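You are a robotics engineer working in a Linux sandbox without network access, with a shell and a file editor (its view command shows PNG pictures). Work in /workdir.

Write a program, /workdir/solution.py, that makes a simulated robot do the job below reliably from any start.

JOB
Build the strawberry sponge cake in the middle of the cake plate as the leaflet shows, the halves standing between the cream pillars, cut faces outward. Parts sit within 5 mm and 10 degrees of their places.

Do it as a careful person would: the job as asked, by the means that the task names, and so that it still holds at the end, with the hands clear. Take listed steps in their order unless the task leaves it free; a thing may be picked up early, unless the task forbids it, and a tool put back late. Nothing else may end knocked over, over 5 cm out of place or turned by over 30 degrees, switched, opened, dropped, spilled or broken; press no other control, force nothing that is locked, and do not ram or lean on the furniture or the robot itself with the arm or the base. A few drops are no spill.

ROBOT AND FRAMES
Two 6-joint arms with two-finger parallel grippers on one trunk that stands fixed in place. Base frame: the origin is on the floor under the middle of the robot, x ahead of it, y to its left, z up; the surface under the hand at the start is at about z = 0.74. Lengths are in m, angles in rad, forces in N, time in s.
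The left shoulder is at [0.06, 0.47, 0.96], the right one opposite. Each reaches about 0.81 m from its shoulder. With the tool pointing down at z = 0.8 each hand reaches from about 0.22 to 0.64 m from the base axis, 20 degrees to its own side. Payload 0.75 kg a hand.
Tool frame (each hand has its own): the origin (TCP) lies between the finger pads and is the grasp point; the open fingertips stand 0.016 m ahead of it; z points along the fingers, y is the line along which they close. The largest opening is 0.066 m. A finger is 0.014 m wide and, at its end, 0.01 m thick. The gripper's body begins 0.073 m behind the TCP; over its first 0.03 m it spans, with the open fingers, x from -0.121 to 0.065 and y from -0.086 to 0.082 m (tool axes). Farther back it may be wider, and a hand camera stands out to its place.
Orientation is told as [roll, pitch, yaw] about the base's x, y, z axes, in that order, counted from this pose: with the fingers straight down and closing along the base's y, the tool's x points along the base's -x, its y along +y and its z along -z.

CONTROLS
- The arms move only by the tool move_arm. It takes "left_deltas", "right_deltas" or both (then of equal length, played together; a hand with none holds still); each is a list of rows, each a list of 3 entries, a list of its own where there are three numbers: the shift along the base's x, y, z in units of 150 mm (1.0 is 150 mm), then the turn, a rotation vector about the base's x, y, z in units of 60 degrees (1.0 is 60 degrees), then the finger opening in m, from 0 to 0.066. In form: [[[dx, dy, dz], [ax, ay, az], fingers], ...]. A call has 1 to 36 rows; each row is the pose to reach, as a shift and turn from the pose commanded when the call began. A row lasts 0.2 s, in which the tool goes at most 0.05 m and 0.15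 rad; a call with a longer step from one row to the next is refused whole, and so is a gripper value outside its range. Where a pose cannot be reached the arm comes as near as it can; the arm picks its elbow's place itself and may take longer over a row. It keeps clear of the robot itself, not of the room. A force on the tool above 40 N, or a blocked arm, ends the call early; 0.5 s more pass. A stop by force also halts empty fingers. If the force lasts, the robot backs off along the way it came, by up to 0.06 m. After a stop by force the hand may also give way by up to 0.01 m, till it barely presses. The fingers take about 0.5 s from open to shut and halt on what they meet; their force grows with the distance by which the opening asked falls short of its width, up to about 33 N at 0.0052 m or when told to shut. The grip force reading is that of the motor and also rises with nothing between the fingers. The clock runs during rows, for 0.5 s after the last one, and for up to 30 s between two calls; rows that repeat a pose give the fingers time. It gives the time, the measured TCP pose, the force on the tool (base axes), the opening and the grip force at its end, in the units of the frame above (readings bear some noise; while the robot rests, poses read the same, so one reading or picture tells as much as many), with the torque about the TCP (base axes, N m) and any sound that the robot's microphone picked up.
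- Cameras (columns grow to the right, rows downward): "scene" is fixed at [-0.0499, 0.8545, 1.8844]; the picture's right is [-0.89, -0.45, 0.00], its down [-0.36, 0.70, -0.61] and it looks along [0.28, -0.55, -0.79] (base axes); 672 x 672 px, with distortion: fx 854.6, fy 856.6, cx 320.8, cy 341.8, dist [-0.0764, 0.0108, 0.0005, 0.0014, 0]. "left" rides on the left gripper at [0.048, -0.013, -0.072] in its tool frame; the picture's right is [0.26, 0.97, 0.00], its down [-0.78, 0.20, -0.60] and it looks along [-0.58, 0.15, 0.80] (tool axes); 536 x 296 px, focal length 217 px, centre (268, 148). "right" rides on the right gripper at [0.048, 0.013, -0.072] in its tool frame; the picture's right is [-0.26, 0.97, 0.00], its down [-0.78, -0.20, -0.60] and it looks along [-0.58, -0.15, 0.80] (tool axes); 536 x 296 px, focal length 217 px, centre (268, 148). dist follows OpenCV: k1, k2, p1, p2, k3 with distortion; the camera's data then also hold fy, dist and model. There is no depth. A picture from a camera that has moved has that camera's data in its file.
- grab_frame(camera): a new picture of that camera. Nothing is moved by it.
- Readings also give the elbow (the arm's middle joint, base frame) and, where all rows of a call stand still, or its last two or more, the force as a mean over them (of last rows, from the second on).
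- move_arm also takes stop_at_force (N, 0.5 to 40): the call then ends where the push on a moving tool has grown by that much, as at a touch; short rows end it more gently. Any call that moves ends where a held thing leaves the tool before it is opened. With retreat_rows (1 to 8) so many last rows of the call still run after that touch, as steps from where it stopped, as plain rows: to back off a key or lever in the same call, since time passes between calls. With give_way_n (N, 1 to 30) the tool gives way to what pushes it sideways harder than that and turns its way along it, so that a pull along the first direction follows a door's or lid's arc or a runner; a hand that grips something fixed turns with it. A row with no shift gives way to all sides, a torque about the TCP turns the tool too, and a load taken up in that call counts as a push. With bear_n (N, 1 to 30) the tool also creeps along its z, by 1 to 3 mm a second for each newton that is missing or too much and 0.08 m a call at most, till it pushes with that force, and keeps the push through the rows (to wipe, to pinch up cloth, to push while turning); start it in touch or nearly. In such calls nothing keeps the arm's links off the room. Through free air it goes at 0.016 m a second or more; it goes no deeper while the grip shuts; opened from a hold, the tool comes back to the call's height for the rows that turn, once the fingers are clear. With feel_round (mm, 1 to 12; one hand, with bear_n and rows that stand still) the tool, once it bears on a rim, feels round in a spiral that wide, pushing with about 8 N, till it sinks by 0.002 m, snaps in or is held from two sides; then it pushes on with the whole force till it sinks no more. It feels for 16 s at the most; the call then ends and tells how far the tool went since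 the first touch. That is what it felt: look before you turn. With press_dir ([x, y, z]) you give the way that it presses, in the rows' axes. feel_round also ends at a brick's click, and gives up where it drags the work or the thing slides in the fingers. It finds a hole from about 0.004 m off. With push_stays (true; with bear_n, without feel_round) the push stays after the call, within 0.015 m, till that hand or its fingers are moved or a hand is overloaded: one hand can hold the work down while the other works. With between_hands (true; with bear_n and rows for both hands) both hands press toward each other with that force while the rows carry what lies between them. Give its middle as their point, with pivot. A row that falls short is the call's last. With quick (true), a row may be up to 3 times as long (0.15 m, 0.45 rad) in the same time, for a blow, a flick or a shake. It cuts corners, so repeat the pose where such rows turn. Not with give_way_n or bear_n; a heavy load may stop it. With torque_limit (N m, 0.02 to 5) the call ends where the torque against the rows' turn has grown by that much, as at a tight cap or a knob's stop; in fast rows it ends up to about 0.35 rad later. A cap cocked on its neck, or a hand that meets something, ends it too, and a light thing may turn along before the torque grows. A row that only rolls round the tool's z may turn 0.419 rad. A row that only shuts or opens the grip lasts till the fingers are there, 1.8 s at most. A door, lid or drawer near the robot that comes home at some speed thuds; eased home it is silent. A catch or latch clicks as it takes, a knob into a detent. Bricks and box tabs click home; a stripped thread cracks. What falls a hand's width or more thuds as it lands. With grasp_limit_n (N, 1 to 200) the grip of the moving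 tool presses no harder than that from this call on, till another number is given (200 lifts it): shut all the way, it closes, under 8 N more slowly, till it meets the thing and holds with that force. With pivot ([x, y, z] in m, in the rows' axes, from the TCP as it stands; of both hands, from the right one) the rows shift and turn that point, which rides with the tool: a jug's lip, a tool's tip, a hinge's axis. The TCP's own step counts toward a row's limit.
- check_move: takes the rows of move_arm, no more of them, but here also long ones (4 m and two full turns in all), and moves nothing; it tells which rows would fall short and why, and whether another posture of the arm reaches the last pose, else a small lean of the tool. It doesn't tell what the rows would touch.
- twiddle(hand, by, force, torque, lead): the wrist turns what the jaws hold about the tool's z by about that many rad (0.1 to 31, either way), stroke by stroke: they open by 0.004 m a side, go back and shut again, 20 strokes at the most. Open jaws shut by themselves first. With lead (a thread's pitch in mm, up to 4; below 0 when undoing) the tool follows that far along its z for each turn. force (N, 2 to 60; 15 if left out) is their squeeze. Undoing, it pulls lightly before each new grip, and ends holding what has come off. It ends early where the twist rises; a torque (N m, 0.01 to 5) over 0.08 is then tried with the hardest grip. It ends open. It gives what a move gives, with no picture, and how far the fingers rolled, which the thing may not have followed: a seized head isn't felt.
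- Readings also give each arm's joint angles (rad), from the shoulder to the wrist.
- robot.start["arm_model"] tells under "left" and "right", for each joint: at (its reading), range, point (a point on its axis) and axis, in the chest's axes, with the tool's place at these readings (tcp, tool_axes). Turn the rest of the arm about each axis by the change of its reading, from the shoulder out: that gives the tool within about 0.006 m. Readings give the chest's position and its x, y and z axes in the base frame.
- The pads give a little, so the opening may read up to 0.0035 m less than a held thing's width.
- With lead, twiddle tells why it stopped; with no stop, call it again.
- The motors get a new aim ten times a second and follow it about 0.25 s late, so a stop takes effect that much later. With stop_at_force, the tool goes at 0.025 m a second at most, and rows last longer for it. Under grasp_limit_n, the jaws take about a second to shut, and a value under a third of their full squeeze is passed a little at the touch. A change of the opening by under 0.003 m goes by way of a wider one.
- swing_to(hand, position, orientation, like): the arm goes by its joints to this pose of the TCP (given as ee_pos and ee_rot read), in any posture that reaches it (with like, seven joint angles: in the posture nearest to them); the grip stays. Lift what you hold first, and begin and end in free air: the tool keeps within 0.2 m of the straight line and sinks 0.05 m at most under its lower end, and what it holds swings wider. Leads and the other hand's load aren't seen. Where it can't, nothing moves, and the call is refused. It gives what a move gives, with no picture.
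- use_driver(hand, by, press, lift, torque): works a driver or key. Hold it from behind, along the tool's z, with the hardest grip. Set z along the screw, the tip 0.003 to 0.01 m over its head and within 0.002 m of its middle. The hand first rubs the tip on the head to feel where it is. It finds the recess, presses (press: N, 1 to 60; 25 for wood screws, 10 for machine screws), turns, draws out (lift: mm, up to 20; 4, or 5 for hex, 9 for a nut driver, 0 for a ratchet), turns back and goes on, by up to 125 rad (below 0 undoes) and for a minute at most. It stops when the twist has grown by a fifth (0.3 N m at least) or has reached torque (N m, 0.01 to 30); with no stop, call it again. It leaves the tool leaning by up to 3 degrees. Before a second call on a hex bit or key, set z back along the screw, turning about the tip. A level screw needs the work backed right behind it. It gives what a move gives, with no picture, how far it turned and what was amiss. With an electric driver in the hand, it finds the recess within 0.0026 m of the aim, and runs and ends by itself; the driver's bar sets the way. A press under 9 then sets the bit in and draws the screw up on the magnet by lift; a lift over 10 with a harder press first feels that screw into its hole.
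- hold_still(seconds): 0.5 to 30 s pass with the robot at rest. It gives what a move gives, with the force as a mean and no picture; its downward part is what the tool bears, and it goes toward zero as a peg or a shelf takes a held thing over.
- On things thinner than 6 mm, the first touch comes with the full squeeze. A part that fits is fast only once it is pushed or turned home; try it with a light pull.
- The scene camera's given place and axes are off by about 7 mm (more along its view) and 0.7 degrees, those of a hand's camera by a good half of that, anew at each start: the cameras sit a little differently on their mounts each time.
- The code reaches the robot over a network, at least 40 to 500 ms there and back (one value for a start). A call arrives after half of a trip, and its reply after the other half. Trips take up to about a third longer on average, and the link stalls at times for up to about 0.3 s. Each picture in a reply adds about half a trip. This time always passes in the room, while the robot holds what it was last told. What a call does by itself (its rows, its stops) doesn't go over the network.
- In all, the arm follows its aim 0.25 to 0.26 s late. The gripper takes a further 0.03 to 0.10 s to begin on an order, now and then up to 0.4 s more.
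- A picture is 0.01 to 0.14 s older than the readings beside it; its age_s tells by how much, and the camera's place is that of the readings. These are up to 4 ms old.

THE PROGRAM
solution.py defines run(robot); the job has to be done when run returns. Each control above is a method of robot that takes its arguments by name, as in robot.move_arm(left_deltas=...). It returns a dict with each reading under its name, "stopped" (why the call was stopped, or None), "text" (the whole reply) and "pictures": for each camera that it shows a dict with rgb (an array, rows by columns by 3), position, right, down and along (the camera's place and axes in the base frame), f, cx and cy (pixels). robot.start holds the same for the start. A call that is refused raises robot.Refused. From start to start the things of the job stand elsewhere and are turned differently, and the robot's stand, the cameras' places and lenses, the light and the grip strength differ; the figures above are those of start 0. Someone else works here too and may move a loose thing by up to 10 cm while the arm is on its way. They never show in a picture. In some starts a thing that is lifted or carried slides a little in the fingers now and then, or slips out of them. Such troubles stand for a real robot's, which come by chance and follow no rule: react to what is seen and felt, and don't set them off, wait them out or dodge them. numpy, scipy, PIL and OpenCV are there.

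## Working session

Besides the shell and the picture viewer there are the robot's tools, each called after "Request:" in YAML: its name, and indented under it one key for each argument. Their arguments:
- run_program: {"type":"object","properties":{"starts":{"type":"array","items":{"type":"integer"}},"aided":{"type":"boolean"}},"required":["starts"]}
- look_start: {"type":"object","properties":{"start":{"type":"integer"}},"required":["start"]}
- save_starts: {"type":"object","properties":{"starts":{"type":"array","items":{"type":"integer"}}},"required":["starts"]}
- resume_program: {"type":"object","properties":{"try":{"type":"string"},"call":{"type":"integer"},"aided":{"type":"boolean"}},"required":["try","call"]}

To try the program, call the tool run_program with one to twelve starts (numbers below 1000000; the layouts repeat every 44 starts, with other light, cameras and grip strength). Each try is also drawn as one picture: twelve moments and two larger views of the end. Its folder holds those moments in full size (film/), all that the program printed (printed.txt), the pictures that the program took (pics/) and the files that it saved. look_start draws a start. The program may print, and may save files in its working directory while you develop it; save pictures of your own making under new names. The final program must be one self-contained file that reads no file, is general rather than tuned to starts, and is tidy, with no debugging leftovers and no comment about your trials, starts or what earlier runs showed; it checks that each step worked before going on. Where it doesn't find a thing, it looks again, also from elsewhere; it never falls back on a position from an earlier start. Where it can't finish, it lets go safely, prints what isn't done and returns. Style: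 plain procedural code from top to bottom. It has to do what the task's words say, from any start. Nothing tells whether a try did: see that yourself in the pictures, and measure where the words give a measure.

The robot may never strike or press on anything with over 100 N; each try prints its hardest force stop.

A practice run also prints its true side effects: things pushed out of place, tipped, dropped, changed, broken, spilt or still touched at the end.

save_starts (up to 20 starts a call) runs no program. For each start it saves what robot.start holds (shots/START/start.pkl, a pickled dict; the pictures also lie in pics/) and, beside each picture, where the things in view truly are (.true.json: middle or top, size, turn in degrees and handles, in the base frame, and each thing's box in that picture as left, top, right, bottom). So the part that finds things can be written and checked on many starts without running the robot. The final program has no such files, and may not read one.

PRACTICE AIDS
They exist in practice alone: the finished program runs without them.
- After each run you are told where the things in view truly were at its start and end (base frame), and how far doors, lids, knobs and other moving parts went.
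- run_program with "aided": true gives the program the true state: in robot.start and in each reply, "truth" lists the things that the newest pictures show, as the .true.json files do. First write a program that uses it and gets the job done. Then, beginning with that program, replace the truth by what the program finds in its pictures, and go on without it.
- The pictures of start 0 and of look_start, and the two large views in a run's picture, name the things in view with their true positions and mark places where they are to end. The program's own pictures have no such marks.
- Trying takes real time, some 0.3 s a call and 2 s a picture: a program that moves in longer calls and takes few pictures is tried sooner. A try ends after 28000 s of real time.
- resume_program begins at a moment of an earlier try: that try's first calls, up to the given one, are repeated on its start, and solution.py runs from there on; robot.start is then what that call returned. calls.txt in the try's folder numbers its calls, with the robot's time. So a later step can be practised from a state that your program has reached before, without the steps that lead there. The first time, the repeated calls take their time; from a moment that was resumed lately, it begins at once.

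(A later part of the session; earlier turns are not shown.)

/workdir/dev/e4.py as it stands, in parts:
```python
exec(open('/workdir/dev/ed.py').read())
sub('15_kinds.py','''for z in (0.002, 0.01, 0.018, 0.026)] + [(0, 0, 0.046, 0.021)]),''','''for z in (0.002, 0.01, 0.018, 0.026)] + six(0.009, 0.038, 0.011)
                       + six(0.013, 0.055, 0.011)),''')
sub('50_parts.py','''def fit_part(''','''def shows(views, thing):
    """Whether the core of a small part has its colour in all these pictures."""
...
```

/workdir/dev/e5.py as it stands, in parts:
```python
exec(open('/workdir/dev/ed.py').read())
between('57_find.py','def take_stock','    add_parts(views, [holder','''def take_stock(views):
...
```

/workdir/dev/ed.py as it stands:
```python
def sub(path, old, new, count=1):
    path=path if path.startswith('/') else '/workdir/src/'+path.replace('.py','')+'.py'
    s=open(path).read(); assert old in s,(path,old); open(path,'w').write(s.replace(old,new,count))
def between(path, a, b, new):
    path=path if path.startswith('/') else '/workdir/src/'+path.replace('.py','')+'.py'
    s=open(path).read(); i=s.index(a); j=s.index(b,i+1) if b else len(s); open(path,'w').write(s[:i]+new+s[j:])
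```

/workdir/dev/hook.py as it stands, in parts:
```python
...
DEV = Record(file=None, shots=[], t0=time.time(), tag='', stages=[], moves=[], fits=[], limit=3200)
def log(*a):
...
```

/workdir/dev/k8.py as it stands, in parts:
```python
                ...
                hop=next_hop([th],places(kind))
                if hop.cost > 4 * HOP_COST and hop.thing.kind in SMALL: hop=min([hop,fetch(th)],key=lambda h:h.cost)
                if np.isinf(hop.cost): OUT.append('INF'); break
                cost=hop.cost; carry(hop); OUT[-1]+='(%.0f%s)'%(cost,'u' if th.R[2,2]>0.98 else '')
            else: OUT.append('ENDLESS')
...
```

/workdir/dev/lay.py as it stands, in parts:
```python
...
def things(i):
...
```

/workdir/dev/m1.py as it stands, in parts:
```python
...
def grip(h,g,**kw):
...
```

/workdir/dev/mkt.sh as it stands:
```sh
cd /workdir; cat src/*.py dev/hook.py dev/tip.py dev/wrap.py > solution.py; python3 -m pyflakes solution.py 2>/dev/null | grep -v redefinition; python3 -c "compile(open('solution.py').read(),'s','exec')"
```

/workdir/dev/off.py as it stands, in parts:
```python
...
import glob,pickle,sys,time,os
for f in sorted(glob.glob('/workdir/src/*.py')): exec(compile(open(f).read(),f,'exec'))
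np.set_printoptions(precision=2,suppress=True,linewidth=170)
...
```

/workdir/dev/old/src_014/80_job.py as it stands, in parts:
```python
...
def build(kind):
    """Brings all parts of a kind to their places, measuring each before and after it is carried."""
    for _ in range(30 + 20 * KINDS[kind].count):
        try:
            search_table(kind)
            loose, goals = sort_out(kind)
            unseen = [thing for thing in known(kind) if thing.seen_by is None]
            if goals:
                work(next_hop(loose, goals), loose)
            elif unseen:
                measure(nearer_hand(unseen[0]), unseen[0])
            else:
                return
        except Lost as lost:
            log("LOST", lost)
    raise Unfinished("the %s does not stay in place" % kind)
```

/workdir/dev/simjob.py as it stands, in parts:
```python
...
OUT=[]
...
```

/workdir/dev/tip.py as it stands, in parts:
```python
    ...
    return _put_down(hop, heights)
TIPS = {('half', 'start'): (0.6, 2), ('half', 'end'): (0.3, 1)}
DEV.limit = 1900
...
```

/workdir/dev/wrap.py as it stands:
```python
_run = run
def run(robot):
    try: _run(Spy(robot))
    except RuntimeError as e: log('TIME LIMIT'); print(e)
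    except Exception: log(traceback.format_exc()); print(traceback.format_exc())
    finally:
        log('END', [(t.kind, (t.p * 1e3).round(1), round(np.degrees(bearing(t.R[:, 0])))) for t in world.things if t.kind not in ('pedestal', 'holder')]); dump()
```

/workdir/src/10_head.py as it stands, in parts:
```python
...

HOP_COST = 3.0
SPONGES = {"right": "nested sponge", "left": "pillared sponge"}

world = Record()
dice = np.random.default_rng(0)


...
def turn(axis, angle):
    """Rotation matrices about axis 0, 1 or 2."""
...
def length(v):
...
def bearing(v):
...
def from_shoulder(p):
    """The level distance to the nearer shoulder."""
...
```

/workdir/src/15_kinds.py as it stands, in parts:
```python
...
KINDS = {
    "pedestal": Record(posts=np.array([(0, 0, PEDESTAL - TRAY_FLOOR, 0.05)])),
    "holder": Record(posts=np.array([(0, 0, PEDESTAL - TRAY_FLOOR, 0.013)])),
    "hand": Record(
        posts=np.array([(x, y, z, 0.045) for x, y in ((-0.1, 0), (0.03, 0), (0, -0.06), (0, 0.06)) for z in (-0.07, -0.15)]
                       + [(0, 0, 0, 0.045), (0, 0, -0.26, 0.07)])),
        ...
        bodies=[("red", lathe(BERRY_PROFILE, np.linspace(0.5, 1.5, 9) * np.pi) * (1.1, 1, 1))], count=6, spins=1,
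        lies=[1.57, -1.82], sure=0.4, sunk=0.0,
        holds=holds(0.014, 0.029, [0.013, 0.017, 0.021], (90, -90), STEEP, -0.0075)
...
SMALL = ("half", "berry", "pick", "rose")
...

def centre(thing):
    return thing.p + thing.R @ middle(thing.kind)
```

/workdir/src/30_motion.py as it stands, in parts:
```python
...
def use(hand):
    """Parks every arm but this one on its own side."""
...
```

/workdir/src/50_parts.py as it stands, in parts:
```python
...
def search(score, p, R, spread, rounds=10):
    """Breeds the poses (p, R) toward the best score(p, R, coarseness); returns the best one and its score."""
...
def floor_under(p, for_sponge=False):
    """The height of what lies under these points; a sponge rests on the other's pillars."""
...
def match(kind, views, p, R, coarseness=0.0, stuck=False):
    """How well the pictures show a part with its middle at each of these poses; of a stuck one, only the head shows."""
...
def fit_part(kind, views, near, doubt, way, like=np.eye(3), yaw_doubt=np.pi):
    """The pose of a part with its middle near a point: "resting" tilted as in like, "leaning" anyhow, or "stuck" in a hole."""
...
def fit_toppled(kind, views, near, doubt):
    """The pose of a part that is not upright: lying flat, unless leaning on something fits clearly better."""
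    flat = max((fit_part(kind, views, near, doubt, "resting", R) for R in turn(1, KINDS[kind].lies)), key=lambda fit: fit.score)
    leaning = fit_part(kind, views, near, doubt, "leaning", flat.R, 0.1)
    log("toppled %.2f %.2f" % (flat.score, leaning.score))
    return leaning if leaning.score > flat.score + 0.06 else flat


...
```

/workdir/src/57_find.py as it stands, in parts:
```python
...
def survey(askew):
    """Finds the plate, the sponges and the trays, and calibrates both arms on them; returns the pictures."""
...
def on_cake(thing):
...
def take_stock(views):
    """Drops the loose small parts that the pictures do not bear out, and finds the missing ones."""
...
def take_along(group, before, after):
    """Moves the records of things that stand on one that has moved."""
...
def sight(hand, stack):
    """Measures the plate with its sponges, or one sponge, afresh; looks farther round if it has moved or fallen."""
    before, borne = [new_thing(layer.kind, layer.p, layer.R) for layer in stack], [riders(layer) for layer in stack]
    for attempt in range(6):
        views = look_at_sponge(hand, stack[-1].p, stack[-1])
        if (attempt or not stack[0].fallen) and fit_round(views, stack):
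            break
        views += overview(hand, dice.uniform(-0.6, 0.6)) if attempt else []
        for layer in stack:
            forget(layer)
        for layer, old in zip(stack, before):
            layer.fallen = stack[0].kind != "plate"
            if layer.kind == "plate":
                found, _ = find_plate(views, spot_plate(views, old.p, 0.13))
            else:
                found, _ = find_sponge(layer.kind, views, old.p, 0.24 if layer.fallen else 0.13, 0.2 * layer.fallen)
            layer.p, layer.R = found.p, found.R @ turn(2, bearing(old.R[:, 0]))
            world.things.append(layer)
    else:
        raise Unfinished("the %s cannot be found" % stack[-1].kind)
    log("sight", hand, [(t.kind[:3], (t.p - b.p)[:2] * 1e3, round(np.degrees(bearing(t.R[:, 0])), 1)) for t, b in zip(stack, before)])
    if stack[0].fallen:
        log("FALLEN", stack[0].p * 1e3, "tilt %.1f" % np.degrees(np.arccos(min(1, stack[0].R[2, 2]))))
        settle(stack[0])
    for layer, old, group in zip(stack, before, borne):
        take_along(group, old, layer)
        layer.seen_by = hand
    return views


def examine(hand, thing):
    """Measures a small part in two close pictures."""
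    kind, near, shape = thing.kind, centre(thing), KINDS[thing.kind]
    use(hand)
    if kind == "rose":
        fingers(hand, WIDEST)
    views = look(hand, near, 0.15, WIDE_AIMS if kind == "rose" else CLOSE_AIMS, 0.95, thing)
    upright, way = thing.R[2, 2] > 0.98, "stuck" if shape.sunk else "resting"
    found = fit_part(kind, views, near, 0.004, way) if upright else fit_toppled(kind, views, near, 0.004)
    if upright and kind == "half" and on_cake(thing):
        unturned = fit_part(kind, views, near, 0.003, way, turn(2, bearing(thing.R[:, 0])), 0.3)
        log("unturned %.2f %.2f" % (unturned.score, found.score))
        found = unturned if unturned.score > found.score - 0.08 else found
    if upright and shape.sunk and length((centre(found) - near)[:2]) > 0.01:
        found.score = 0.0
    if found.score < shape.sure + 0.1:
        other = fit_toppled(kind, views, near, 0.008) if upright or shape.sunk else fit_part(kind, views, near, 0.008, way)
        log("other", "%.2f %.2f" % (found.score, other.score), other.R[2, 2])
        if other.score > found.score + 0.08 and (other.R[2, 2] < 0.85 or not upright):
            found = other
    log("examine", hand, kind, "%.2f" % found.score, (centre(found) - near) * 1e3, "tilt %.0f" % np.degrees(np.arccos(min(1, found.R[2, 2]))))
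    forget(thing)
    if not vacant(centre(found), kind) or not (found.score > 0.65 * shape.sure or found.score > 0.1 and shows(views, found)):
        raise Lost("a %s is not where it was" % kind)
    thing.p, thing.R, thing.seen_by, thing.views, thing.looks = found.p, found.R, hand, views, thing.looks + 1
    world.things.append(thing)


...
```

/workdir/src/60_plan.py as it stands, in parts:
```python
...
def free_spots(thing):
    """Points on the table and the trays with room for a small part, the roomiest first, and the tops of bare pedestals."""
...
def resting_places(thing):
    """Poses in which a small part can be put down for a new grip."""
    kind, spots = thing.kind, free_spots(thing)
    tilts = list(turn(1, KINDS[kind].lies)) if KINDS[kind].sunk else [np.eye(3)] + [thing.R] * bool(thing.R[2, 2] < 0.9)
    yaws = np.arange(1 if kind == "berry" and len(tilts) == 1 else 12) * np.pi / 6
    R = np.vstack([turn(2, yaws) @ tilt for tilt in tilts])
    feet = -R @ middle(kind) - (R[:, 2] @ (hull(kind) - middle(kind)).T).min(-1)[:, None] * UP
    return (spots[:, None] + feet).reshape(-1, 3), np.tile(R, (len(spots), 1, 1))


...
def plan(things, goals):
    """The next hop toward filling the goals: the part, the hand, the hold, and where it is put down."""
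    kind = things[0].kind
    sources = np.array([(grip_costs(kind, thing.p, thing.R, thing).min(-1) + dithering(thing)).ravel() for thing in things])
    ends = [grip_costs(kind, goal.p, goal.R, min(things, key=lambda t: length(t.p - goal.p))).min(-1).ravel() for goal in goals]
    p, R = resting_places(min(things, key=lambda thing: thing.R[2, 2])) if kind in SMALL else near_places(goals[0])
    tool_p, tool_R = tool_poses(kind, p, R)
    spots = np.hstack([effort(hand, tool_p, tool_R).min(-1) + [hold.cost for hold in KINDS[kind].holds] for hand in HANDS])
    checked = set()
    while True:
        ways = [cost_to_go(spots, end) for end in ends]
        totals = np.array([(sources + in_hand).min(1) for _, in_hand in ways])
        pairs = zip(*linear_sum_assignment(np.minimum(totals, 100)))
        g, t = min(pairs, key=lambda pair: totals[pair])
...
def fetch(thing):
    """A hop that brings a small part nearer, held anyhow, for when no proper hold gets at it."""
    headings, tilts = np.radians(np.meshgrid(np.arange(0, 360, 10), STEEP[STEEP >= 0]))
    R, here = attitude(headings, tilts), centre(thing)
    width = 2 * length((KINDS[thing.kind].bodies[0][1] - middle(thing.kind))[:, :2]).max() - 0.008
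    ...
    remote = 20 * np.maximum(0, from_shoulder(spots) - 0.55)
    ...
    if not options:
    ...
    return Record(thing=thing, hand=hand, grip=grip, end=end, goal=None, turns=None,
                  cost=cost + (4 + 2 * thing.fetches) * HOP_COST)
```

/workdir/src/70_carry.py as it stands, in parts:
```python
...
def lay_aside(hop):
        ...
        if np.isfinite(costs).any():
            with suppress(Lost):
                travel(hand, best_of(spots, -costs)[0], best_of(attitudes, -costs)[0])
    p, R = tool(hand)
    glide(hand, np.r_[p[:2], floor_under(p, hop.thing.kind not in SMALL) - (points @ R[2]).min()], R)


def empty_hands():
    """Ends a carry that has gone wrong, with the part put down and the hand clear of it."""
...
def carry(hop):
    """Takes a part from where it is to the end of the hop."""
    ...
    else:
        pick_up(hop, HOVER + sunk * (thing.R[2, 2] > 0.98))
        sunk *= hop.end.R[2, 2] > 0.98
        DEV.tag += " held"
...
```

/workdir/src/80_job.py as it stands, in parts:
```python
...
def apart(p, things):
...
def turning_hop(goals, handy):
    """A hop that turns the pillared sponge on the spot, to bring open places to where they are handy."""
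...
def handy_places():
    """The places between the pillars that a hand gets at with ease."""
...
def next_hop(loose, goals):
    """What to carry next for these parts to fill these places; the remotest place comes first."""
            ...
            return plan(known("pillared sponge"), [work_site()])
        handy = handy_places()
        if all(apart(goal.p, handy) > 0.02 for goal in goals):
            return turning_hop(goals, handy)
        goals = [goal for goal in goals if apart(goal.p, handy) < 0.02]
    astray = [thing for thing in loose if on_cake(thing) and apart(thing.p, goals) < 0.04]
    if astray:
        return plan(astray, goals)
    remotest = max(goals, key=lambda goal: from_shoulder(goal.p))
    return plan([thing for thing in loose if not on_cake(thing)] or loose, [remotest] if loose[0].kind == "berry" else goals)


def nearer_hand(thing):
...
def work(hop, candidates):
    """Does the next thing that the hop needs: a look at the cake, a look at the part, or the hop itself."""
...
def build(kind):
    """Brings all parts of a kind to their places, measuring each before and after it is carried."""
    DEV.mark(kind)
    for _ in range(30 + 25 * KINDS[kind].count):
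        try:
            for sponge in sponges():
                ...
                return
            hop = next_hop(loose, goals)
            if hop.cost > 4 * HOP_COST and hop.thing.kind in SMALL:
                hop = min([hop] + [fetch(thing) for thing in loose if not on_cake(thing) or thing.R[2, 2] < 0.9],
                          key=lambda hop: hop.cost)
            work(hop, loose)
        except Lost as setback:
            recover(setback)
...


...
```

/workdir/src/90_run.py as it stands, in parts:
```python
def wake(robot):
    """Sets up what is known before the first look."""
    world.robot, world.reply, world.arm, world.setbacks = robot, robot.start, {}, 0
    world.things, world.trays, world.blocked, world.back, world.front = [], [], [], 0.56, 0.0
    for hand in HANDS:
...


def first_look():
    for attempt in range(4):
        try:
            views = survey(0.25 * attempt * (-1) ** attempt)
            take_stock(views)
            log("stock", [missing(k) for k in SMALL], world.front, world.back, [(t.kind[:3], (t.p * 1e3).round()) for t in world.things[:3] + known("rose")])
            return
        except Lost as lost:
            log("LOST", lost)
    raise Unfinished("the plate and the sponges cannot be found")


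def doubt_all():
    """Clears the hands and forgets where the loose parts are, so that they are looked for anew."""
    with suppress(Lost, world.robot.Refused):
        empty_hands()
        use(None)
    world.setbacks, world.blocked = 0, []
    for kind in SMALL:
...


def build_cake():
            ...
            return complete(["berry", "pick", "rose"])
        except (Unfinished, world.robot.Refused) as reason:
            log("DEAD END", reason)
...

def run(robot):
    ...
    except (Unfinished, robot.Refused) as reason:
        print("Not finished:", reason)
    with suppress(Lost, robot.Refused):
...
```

View /workdir/view/a.png

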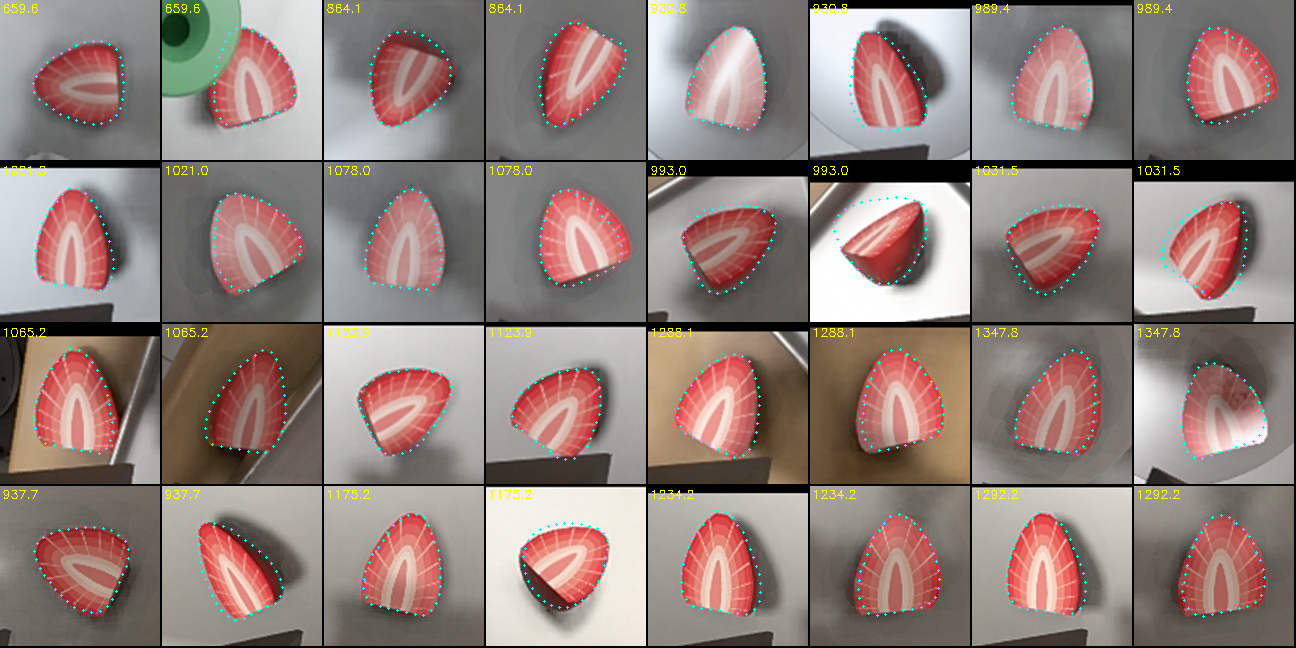

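```bash
cd /workdir; cp -r src dev/old/src_019; cat > /tmp/e.py <<'E'
exec(open('/workdir/dev/ed.py').read())
sub('10_head','lies=[1.57, -1.82]','lies=[1.57, -1.88]') if 'lies=[1.57, -1.82]' in open('/workdir/src/10_head.py').read() else sub('15_kinds','lies=[1.57, -1.82]','lies=[1.57, -1.88]')
sub('50_parts','leaning.score > flat.score + 0.06','leaning.score > flat.score + 0.3 * KINDS[kind].sure')
sub('15_kinds','''def centre(thing):''','''def toppled(thing):
    return thing.R[2, 2] < 0.9


def centre(thing):''')
sub('60_plan','''    """Poses in which a small part can be put down for a new grip."""
    kind, spots = thing.kind, free_spots(thing)
    tilts = list(turn(1, KINDS[kind].lies)) if KINDS[kind].sunk else [np.eye(3)] + [thing.R] * bool(thing.R[2, 2] < 0.9)
''','''    """Poses in which a small part can be put down for a new grip; from a slight lean it drops on to its foot."""
    kind, spots, tilts = thing.kind, free_spots(thing), [np.eye(3)]
    if KINDS[kind].sunk:
        tilts = turn(1, KINDS[kind].lies)
    elif toppled(thing):
        tilts = [turn(1, -0.19 * np.sign(thing.R[2, 0])), thing.R]
''')
sub('60_plan','p, R = resting_places(min(things, key=lambda thing: thing.R[2, 2])) if','p, R = resting_places(things[0]) if')
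sub('80_job','''        handy = handy_places()
        if all(apart(goal.p, handy) > 0.02 for goal in goals):
            return turning_hop(goals, handy)
        goals = [goal for goal in goals if apart(goal.p, handy) < 0.02]
    astray = [thing for thing in loose if on_cake(thing) and apart(thing.p, goals) < 0.04]
    if astray:
        return plan(astray, goals)
    remotest = max(goals, key=lambda goal: from_shoulder(goal.p))
    return plan([thing for thing in loose if not on_cake(thing)] or loose, [remotest] if loose[0].kind == "berry" else goals)
''','''        handy = handy_places()
        if all(apart(goal.p, handy) > 0.02 for goal in goals):
            return turning_hop(goals, handy)
        goals = [goal for goal in goals if apart(goal.p, handy) < 0.02]
    astray = [thing for thing in loose if on_cake(thing) and apart(thing.p, goals) < 0.04]
    if loose[0].kind == "berry" and not astray:
        goals = [max(goals, key=lambda goal: from_shoulder(goal.p))]
    pool = astray or [thing for thing in loose if not on_cake(thing)] or loose
    hop = plan([thing for thing in pool if not toppled(thing)] or pool[:1], goals)
    return eased(hop, loose, goals) if hop.cost > 4 * HOP_COST and hop.thing.kind in SMALL else hop
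''')
sub('80_job','''            hop = next_hop(loose, goals)
            if hop.cost > 4 * HOP_COST and hop.thing.kind in SMALL:
                hop = min([hop] + [fetch(thing) for thing in loose if not on_cake(thing) or thing.R[2, 2] < 0.9],
                          key=lambda hop: hop.cost)
            work(hop, loose)
''','''            work(next_hop(loose, goals), loose)
''')
s=open('/workdir/src/60_plan.py').read()
s+='''

def eased(hop, loose, goals):
    """A costly hop, or a fetch in its stead if that makes the rest easier; with no way at all, any part may be fetched."""
    thing, rough = hop.thing, fetch(hop.thing)
    if np.isfinite(rough.cost):
        here, (thing.p, thing.R) = (thing.p, thing.R), (rough.end.p, rough.end.R)
        rest = plan([thing], goals).cost
        thing.p, thing.R = here
        if rough.cost + rest < hop.cost:
            return rough
    others = [fetch(other) for other in loose if np.isinf(hop.cost) and (toppled(other) or not on_cake(other))]
    return min([hop] + others, key=lambda option: option.cost)
'''
open('/workdir/src/60_plan.py','w').write(s)
sub('60_plan','(4 + 2 * thing.fetches) * HOP_COST','(2 + 2 * thing.fetches) * HOP_COST')
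sub('/workdir/dev/k8.py','''                if hop.cost > 4 * HOP_COST and hop.thing.kind in SMALL: hop=min([hop,fetch(th)],key=lambda h:h.cost)
''','')
sub('/workdir/dev/k8.py',"cost=hop.cost; carry(hop); OUT","cost=hop.cost; th.fetches+=hop.goal is None; carry(hop)\n                if 0.97<th.R[2,2]<0.99: th.R=turn(2,bearing(th.R[:,0])); th.p[2]=floor_under(th.p)\n                OUT")
E
python3 /tmp/e.py; grep -n "lies=" src/*.py | head; (timeout 550 python3 dev/k8.py half here 019_start89 019_start90 019_start92 > /tmp/a.txt 2>&1 &  timeout 550 python3 dev/k8.py half here 019_start99 019_start101 019_start103 > /tmp/b.txt 2>&1; wait); cat /tmp/a.txt /tmp/b.txt
```

```text
src/15_kinds.py:53:        lies=[1.57, -1.88], sure=0.4, sunk=0.0,
src/15_kinds.py:60:        bodies=[("red", lathe(BERRY_PROFILE))], count=6, spins=24, lies=[1.75, 1.95], sure=0.4, sunk=0.0,
src/15_kinds.py:65:                ("green", lathe([(0.004, 0.0), (0.00525, 0.008), (0.00525, 0.069)]))], count=1, spins=24, lies=[1.49],
src/15_kinds.py:72:                ("green", lathe([(0.0005, 0.001), (0.002, 0.004), (0.002, 0.03)]))], count=1, spins=24, lies=[1.12, 1.52],
start89 [449. 241.] 0.45 -1.9 hL>(13) hL>(8u) hL1(1u) 82s
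start89 [487. 388.] 0.44 1.6 hL>(24u) hL1(1u) 51s
start89 [408. 282.] 0.40 -1.9 hL>(9u) hL1(1u) 29s
start90 [354. 154.] 0.43 1.6 hL>!(11) hL>(9u) hL1(1u) 44s
start90 [317. 388.] 0.27 1.6 hL>(15u) hL1(1u) 58s
start90 [473. 437.] 0.41 -1.9 hL>!(12) hL>(13) hL>(8u) hL1(1u) 127s
start92 [364. 323.] 0.34 1.6 hL>(10u) hL0(0u) 16s
start92 [535. 349.] 0.49 1.6 hL>(14) hL>(9u) hL0(0u) 132s
start99 [441. 446.] 0.38 -1.9 hL>!(11) hL>(9u) hL0(0u) 108s
start99 [273. 312.] 0.26 1.6 hL>!(12) hL>(9u) hL0(0u) 78s
start99 [595. 123.] 0.64 -1.9 hL>!(14) hL>(8u) hL0(0u) 79s
start101 [602. 132.] 0.64 1.6 hL>(15u) hL0(0u) 41s
start101 [574. 491.] 0.51 1.6 hL>(9u) hL0(0u) 21s
start101 [368. 406.] 0.31 -1.9 hL>(13) hL>(8u) hL0(0u) 77s
start103 [454. 535.] 0.40 1.6 hL>(10u) hL1(1u) 12s
start103 [660. 495.] 0.60 1.6 hL>!(12) hL>(14u) hL2(2u) 120s
```

```bash
cd /workdir; cat > /tmp/e.py <<'E'
exec(open('/workdir/dev/ed.py').read())
sub('60_plan','''    others = [fetch(other) for other in loose if np.isinf(hop.cost) and (toppled(other) or not on_cake(other))]
''','''    others = [fetch(other) for other in loose if np.isinf(hop.cost) and other.fetches < 3 and (toppled(other) or not on_cake(other))]
''')
E
python3 /tmp/e.py; (timeout 560 python3 dev/k8.py half cake 019_start89 019_start94 019_start92 > /tmp/a.txt 2>&1 &  timeout 560 python3 dev/k8.py berry here 018_start45 018_start49 018_start50 > /tmp/b.txt 2>&1; wait); cat /tmp/a.txt /tmp/b.txt
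```

```text
start89 [424. -28.] 0.57 -1.9 hR>!(33) hR>(13) hL>(9u) hL1(1u) 244s
start89 [468.  53.] 0.58 1.6 hL>!(18) hL>(14) hL>(8u) hL1(1u) 135s
start89 [419. -31.] 0.57 1.6 hR>!(22) hR>(10u) hR0(0u) 82s
start94 [454.  38.] 0.59 -1.9 hL>!(25) hL>(14) hL>(9u) hL1(1u) 89s
Traceback (most recent call last):
  File "/workdir/dev/k8.py", line 5, in <module>
    marks=[l.split() for l in open(f'runs/{run}/log.txt') if 'MARK' in l]; call=[m[-1] for m in marks if m[4]==kind][0]
                                                                                ~~~~~~~~~~~~~~~~~~~~~~~~~~~~~~~~~~~~^^^
IndexError: list index out of range
```

```bash
cd /workdir; grep -l "MARK berry" runs/01[78]*/log.txt | tr '\n' ' '; R=$(grep -l "MARK berry" runs/01[78]*/log.txt | cut -d/ -f2 | tail -3 | tr '\n' ' '); (timeout 560 python3 dev/k8.py berry cake $R > /tmp/a.txt 2>&1 &  timeout 560 python3 dev/k8.py berry here $R > /tmp/b.txt 2>&1; wait); cat /tmp/a.txt /tmp/b.txt
```

```text
runs/017_start29/log.txt runs/017_start47/log.txt runs/017_start48/log.txt runs/017_start56/log.txt runs/017_start61/log.txt runs/017_start62/log.txt runs/017_start68/log.txt runs/017_start69/log.txt runs/017_start70/log.txt runs/018_start49/log.txt runs/018_start50/log.txt runs/018_start53/log.txt runs/018_start54/log.txt runs/018_start57/log.txt runs/018_start60/log.txt runs/018_start64/log.txt runs/018_start71/log.txt start60 [382. -88.] 0.50 1.9 bR>!(10) bR>(7) bR4(4u) 78s
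start60 [444. -48.] 0.57 1.8 bR>!(10) bR4(4u) 40s
start60 [377. -88.] 0.50 1.8 bR>!(11) bR3(3u) 31s
start64 [528. 136.] 0.57 1.9 bL>!(10) bL>(7u) bL1(1u) 82s
start64 [552.  96.] 0.62 1.8 bL>(14u) bL1(1u) 16s
start64 [484.  63.] 0.59 1.8 bL>!(11) bL>(6) bL3(3u) 59s
start71 [497. -14.] 0.63 1.9 bR>!(12) bR>(8) bL4(4u) 60s
start71 [521.  27.] 0.64 1.9 bL>!(13) bL4(4u) 21s
start71 [432.  26.] 0.58 1.9 bL>!(11) bL4(4u) 30s
start60 [ 425. -466.] 0.36 1.9 bR>(7) bR4(4u) 85s
start60 [ 379. -338.] 0.35 1.8 bR4(4u) 5s
start60 [ 432. -345.] 0.39 1.9 bR>(7) bR4(4u) 27s
start64 [ 431. -338.] 0.39 1.8 bR3(3u) 4s
start64 [ 368. -252.] 0.38 1.8 bR3(3u) 5s
start64 [ 357. -201.] 0.40 1.9 bR5(5u) 4s
start71 [ 335. -347.] 0.30 1.8 bR4(4u) 5s
start71 [ 352. -230.] 0.38 1.8 bR>(8) bR3(3u) 21s
start71 [ 399. -233.] 0.41 1.8 bR>(6) bR3(3u) 20s
```

```bash
cd /workdir; ls runs | cut -d_ -f1 | uniq -c | tr '\n' ' '; echo; ls runs/018_start45; for f in runs/01[5-9]*/log.txt; do python3 - $f <<'E'
import sys,re
f=sys.argv[1]; out=[]
for l in open(f):
    if ' sight ' in l:
        for k,x,y in re.findall(r"\('(\w+)', array\(\[\s*([-\d.e+]+),\s*([-\d.e+]+)",l):
            d=(float(x)**2+float(y)**2)**.5
            if d>12: out.append('%s:%s%.0f'%(l.split()[0],k,d))
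    if 'LOST' in l and ('moved' in l or 'where it was' in l): out.append(l.split()[0]+':'+'_'.join(l.split()[5:6]+l.split()[-1:]))
if out: print(f.split('/')[1],*out[:10])
E
done
```

```text
      1 002       1 003       1 004       3 006       1 007       2 008       1 009       1 010       3 011      12 012       3 013       5 014       4 015       8 016      12 017      12 018      12 019 
calls.txt
film
film.png
log.pkl
log.txt
mark_381.pkl
mark_444.pkl
mark_67.pkl
mark_95.pkl
pics
printed.txt
shots_00.pkl
shots_01.pkl
shots_02.pkl
solution.py
016_start0 1162.2:berry_was
016_start23 1156.5:berry_moved 1162.7:berry_was 1707.6:berry_was 2120.1:berry_was 2206.1:berry_moved 2217.7:berry_was 2458.2:berry_was 2537.5:berry_was
016_start7 1068.8:berry_was
017_start47 555.8:half_was
017_start48 1014.7:berry_was 1206.1:pil21 1323.0:pil37
017_start56 1060.7:berry_moved 1065.7:berry_was
017_start59 877.5:half_was
017_start61 1140.6:berry_moved 1145.9:berry_was
018_start45 838.5:nested_moved 850.6:nested_moved 861.9:nested_moved 874.3:nested_moved 886.1:nested_moved 897.4:nested_moved 910.0:nested_moved 921.5:nested_moved 934.0:nested_moved 945.2:nested_moved
018_start49 246.8:pil124 800.8:nes106 1494.8:berry_moved
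018_start50 490.4:pil141
018_start52 177.9:pil130
018_start53 195.5:pil134 662.5:nes158 1201.0:berry_was
018_start54 1031.5:nes131
018_start57 711.9:nes136
018_start60 242.7:pil123
018_start64 897.3:nes137
018_start65 174.5:pil141
018_start71 797.8:nes140
019_start90 937.0:half_was
019_start91 1033.1:half_was 1249.6:half_was
019_start95 1594.0:pil25
019_start97 1399.7:half_moved 1447.2:half_moved 1498.4:half_moved 1547.1:half_moved 1750.9:half_moved 1892.5:half_moved
```

```bash
cd /workdir; cat > /tmp/e.py <<'E'
exec(open('/workdir/dev/ed.py').read())
sub('57_find','''        take_along(group, old, layer)
        layer.seen_by = hand
''','''        take_along(group, old, layer)
        layer.seen_by = hand
        for rider in group if length(layer.p - old.p) > 0.012 else ():
            rider.seen_by = None
''')
sub('90_run','''        try:
            views = survey(0.25 * attempt * (-1) ** attempt)
            take_stock(views)
''','''        with suppress(Lost):
            take_stock(survey(0.25 * attempt * (-1) ** attempt))
''')
sub('90_run','''        except Lost as lost:
            log("LOST", lost)
''','')
sub('90_run','''def first_look():
''','''def first_look():
    """Surveys the work place, from other angles if something is not found."""
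''')
sub('90_run','''    world.robot, world.reply, world.arm, world.setbacks = robot, robot.start, {}, 0
''','''    world.robot, world.reply, world.arm, world.setbacks, world.step = robot, robot.start, {}, 0, STEPS[0]
''')
sub('90_run','''def doubt_all():
    """Clears the hands and forgets where the loose parts are, so that they are looked for anew."""
    with suppress(Lost, world.robot.Refused):
        empty_hands()
        use(None)
''','''def clear_hands():
    """Puts down whatever is held and parks both arms."""
    with suppress(Lost, world.robot.Refused):
        empty_hands()
        use(None)


def doubt_all():
    """Forgets where the loose parts are, so that they are looked for anew."""
    clear_hands()
''')
between('90_run','''        print("Not finished:"''',None,'''        print("Not done: %s. Reason: %s." % (", ".join(STEPS[STEPS.index(world.step):]), reason))
    finally:
        clear_hands()
''')
sub('10_head','''HOP_COST = 3.0
''','''# The parts in the order of the leaflet, and the sponge that each hand finds on its tray.
STEPS = ("pillared sponge", "half", "nested sponge", "berry", "pick", "rose")
''')
sub('10_head','''"left": "pillared sponge"}
''','''"left": "pillared sponge"}

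# What the planner counts for putting a part down and gripping it anew.
HOP_COST = 3.0
''')
sub('80_job','''    DEV.mark(kind)
''','''    DEV.mark(kind)
    world.step = kind
''')
E
python3 /tmp/e.py; cat > dev/final.py <<'E'
import glob,re
s=''.join(open(f).read() for f in sorted(glob.glob('/workdir/src/*.py')))
s=''.join(l for l in s.splitlines(True) if not re.match(r'\s*(log\(|DEV\.)',l))
s=s.replace('except (Unfinished, world.robot.Refused) as reason:','except (Unfinished, world.robot.Refused):')
open('/workdir/dev/final_solution.py','w').write(s); compile(s,'s','exec')
assert 'DEV' not in s and not re.search(r'(?<!\.)\blog\(',s)
print(len(s.splitlines()),'lines; longest',max(map(len,s.splitlines())))
E
python3 dev/final.py; python3 -m pyflakes dev/final_solution.py; cat src/90_run.py; grep -n "R\[2, 2\] [<>]" src/*.py | cut -c1-170
```

```text
1796 lines; longest 134


def wake(robot):
    """Sets up what is known before the first look."""
    world.robot, world.reply, world.arm, world.setbacks, world.step = robot, robot.start, {}, 0, STEPS[0]
    world.things, world.trays, world.blocked, world.back, world.front = [], [], [], 0.56, 0.0
    for hand in HANDS:
        (p, R), picture = read_pose(hand), robot.start["pictures"][hand]
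        world.arm[hand] = Record(errors=NO_ERRORS, mount=(R.T @ (picture["position"] - p), R.T @ picture_axes(picture)),
                                 opening=WIDEST, hop=None, load=np.zeros((0, 3)), moving=np.zeros(6), parked=False)
        renew_command(hand)


def first_look():
    """Surveys the work place, from other angles if something is not found."""
    for attempt in range(4):
        with suppress(Lost):
            take_stock(survey(0.25 * attempt * (-1) ** attempt))
            log("stock", [missing(k) for k in SMALL], world.front, world.back, [(t.kind[:3], (t.p * 1e3).round()) for t in world.things[:3] + known("rose")])
            return
    raise Unfinished("the plate and the sponges cannot be found")


def clear_hands():
    """Puts down whatever is held and parks both arms."""
    with suppress(Lost, world.robot.Refused):
        empty_hands()
        use(None)


def doubt_all():
    """Forgets where the loose parts are, so that they are looked for anew."""
    clear_hands()
    world.setbacks, world.blocked = 0, []
    for kind in SMALL:
        for thing in sort_out(kind)[0]:
            forget(thing)
    for thing in known("plate") + sponges():
        thing.seen_by = None


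def build_cake():
    """Goes through the steps of the leaflet; after a dead end it looks at everything afresh and goes on."""
    for tries_left in (2, 1, 0):
        try:
            while len(layers()) < 3:
                complete(["pillared sponge", "half", "pillared sponge"])
                complete(["nested sponge"])
            return complete(["berry", "pick", "rose"])
        except (Unfinished, world.robot.Refused) as reason:
            log("DEAD END", reason)
            if not tries_left:
                raise
            doubt_all()


def run(robot):
    wake(robot)
    try:
        first_look()
        fetch_rose()
        build_cake()
    except (Unfinished, robot.Refused) as reason:
        print("Not done: %s. Reason: %s." % (", ".join(STEPS[STEPS.index(world.step):]), reason))
    finally:
        clear_hands()
src/15_kinds.py:107:    return thing.R[2, 2] < 0.9
src/57_find.py:166:    if sponge.R[2, 2] > 0.995 and abs(sponge.p[2] - floor) < 0.0035:
src/57_find.py:209:    upright, way = thing.R[2, 2] > 0.98, "stuck" if shape.sunk else "resting"
src/57_find.py:220:        if other.score > found.score + 0.08 and (other.R[2, 2] < 0.85 or not upright):
src/70_carry.py:36:    kind, views, stuck = thing.kind, thing.views + [view], KINDS[thing.kind].sunk and thing.R[2, 2] > 0.98
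src/70_carry.py:176:        pick_up(hop, HOVER + sunk * (thing.R[2, 2] > 0.98))
src/70_carry.py:177:        sunk *= hop.end.R[2, 2] > 0.98
python3.13: No module named pyflakes
```

```bash
cd /workdir; cat > /tmp/e.py <<'E'
exec(open('/workdir/dev/ed.py').read())
sub('15_kinds','''def toppled(thing):''','''def upright(thing):
    return thing.R[2, 2] > 0.98


def toppled(thing):''')
sub('57_find','''    upright, way = thing.R[2, 2] > 0.98, "stuck" if shape.sunk else "resting"
    found = fit_part(kind, views, near, 0.004, way) if upright else fit_toppled(kind, views, near, 0.004)
    if upright and kind''','''    stands, way = upright(thing), "stuck" if shape.sunk else "resting"
    found = fit_part(kind, views, near, 0.004, way) if stands else fit_toppled(kind, views, near, 0.004)
    if stands and kind''')
sub('57_find','    if upright and shape.sunk','    if stands and shape.sunk')
sub('57_find','0.008) if upright or shape.sunk','0.008) if stands or shape.sunk')
sub('57_find','< 0.85 or not upright)','< 0.85 or not stands)')
sub('70_carry','.sunk and thing.R[2, 2] > 0.98','.sunk and upright(thing)')
sub('70_carry','sunk * (thing.R[2, 2] > 0.98)','sunk * upright(thing)')
sub('70_carry','sunk *= hop.end.R[2, 2] > 0.98','sunk *= upright(hop.end)')
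between('/workdir/dev/tip.py',"TIPS = {",None,"""TIPS = {('half', 'start'): (0.5, 1), ('half', 'end'): (0.05, 1), ('berry', 'start'): (0.4, 1), ('berry', 'end'): (0.08, 1), ('pick', 'start'): (0.3, 1)}
DEV.limit = 2900
""")
E
python3 /tmp/e.py; grep -n "upright" src/*.py | cut -c1-150; sh dev/mkt.sh; tail -30 dev/tip.py | head -3
```

```text
src/15_kinds.py:106:def upright(thing):
src/50_parts.py:96:    """The pose of a part that is not upright: lying flat, unless leaning on something fits clearly better."""
src/57_find.py:209:    stands, way = upright(thing), "stuck" if shape.sunk else "resting"
src/70_carry.py:36:    kind, views, stuck = thing.kind, thing.views + [view], KINDS[thing.kind].sunk and upright(thing)
src/70_carry.py:176:        pick_up(hop, HOVER + sunk * upright(thing))
src/70_carry.py:177:        sunk *= upright(hop.end)

# dev only: tips parts out of the fingers, to practise the recovery
def tip_out(hop):
```

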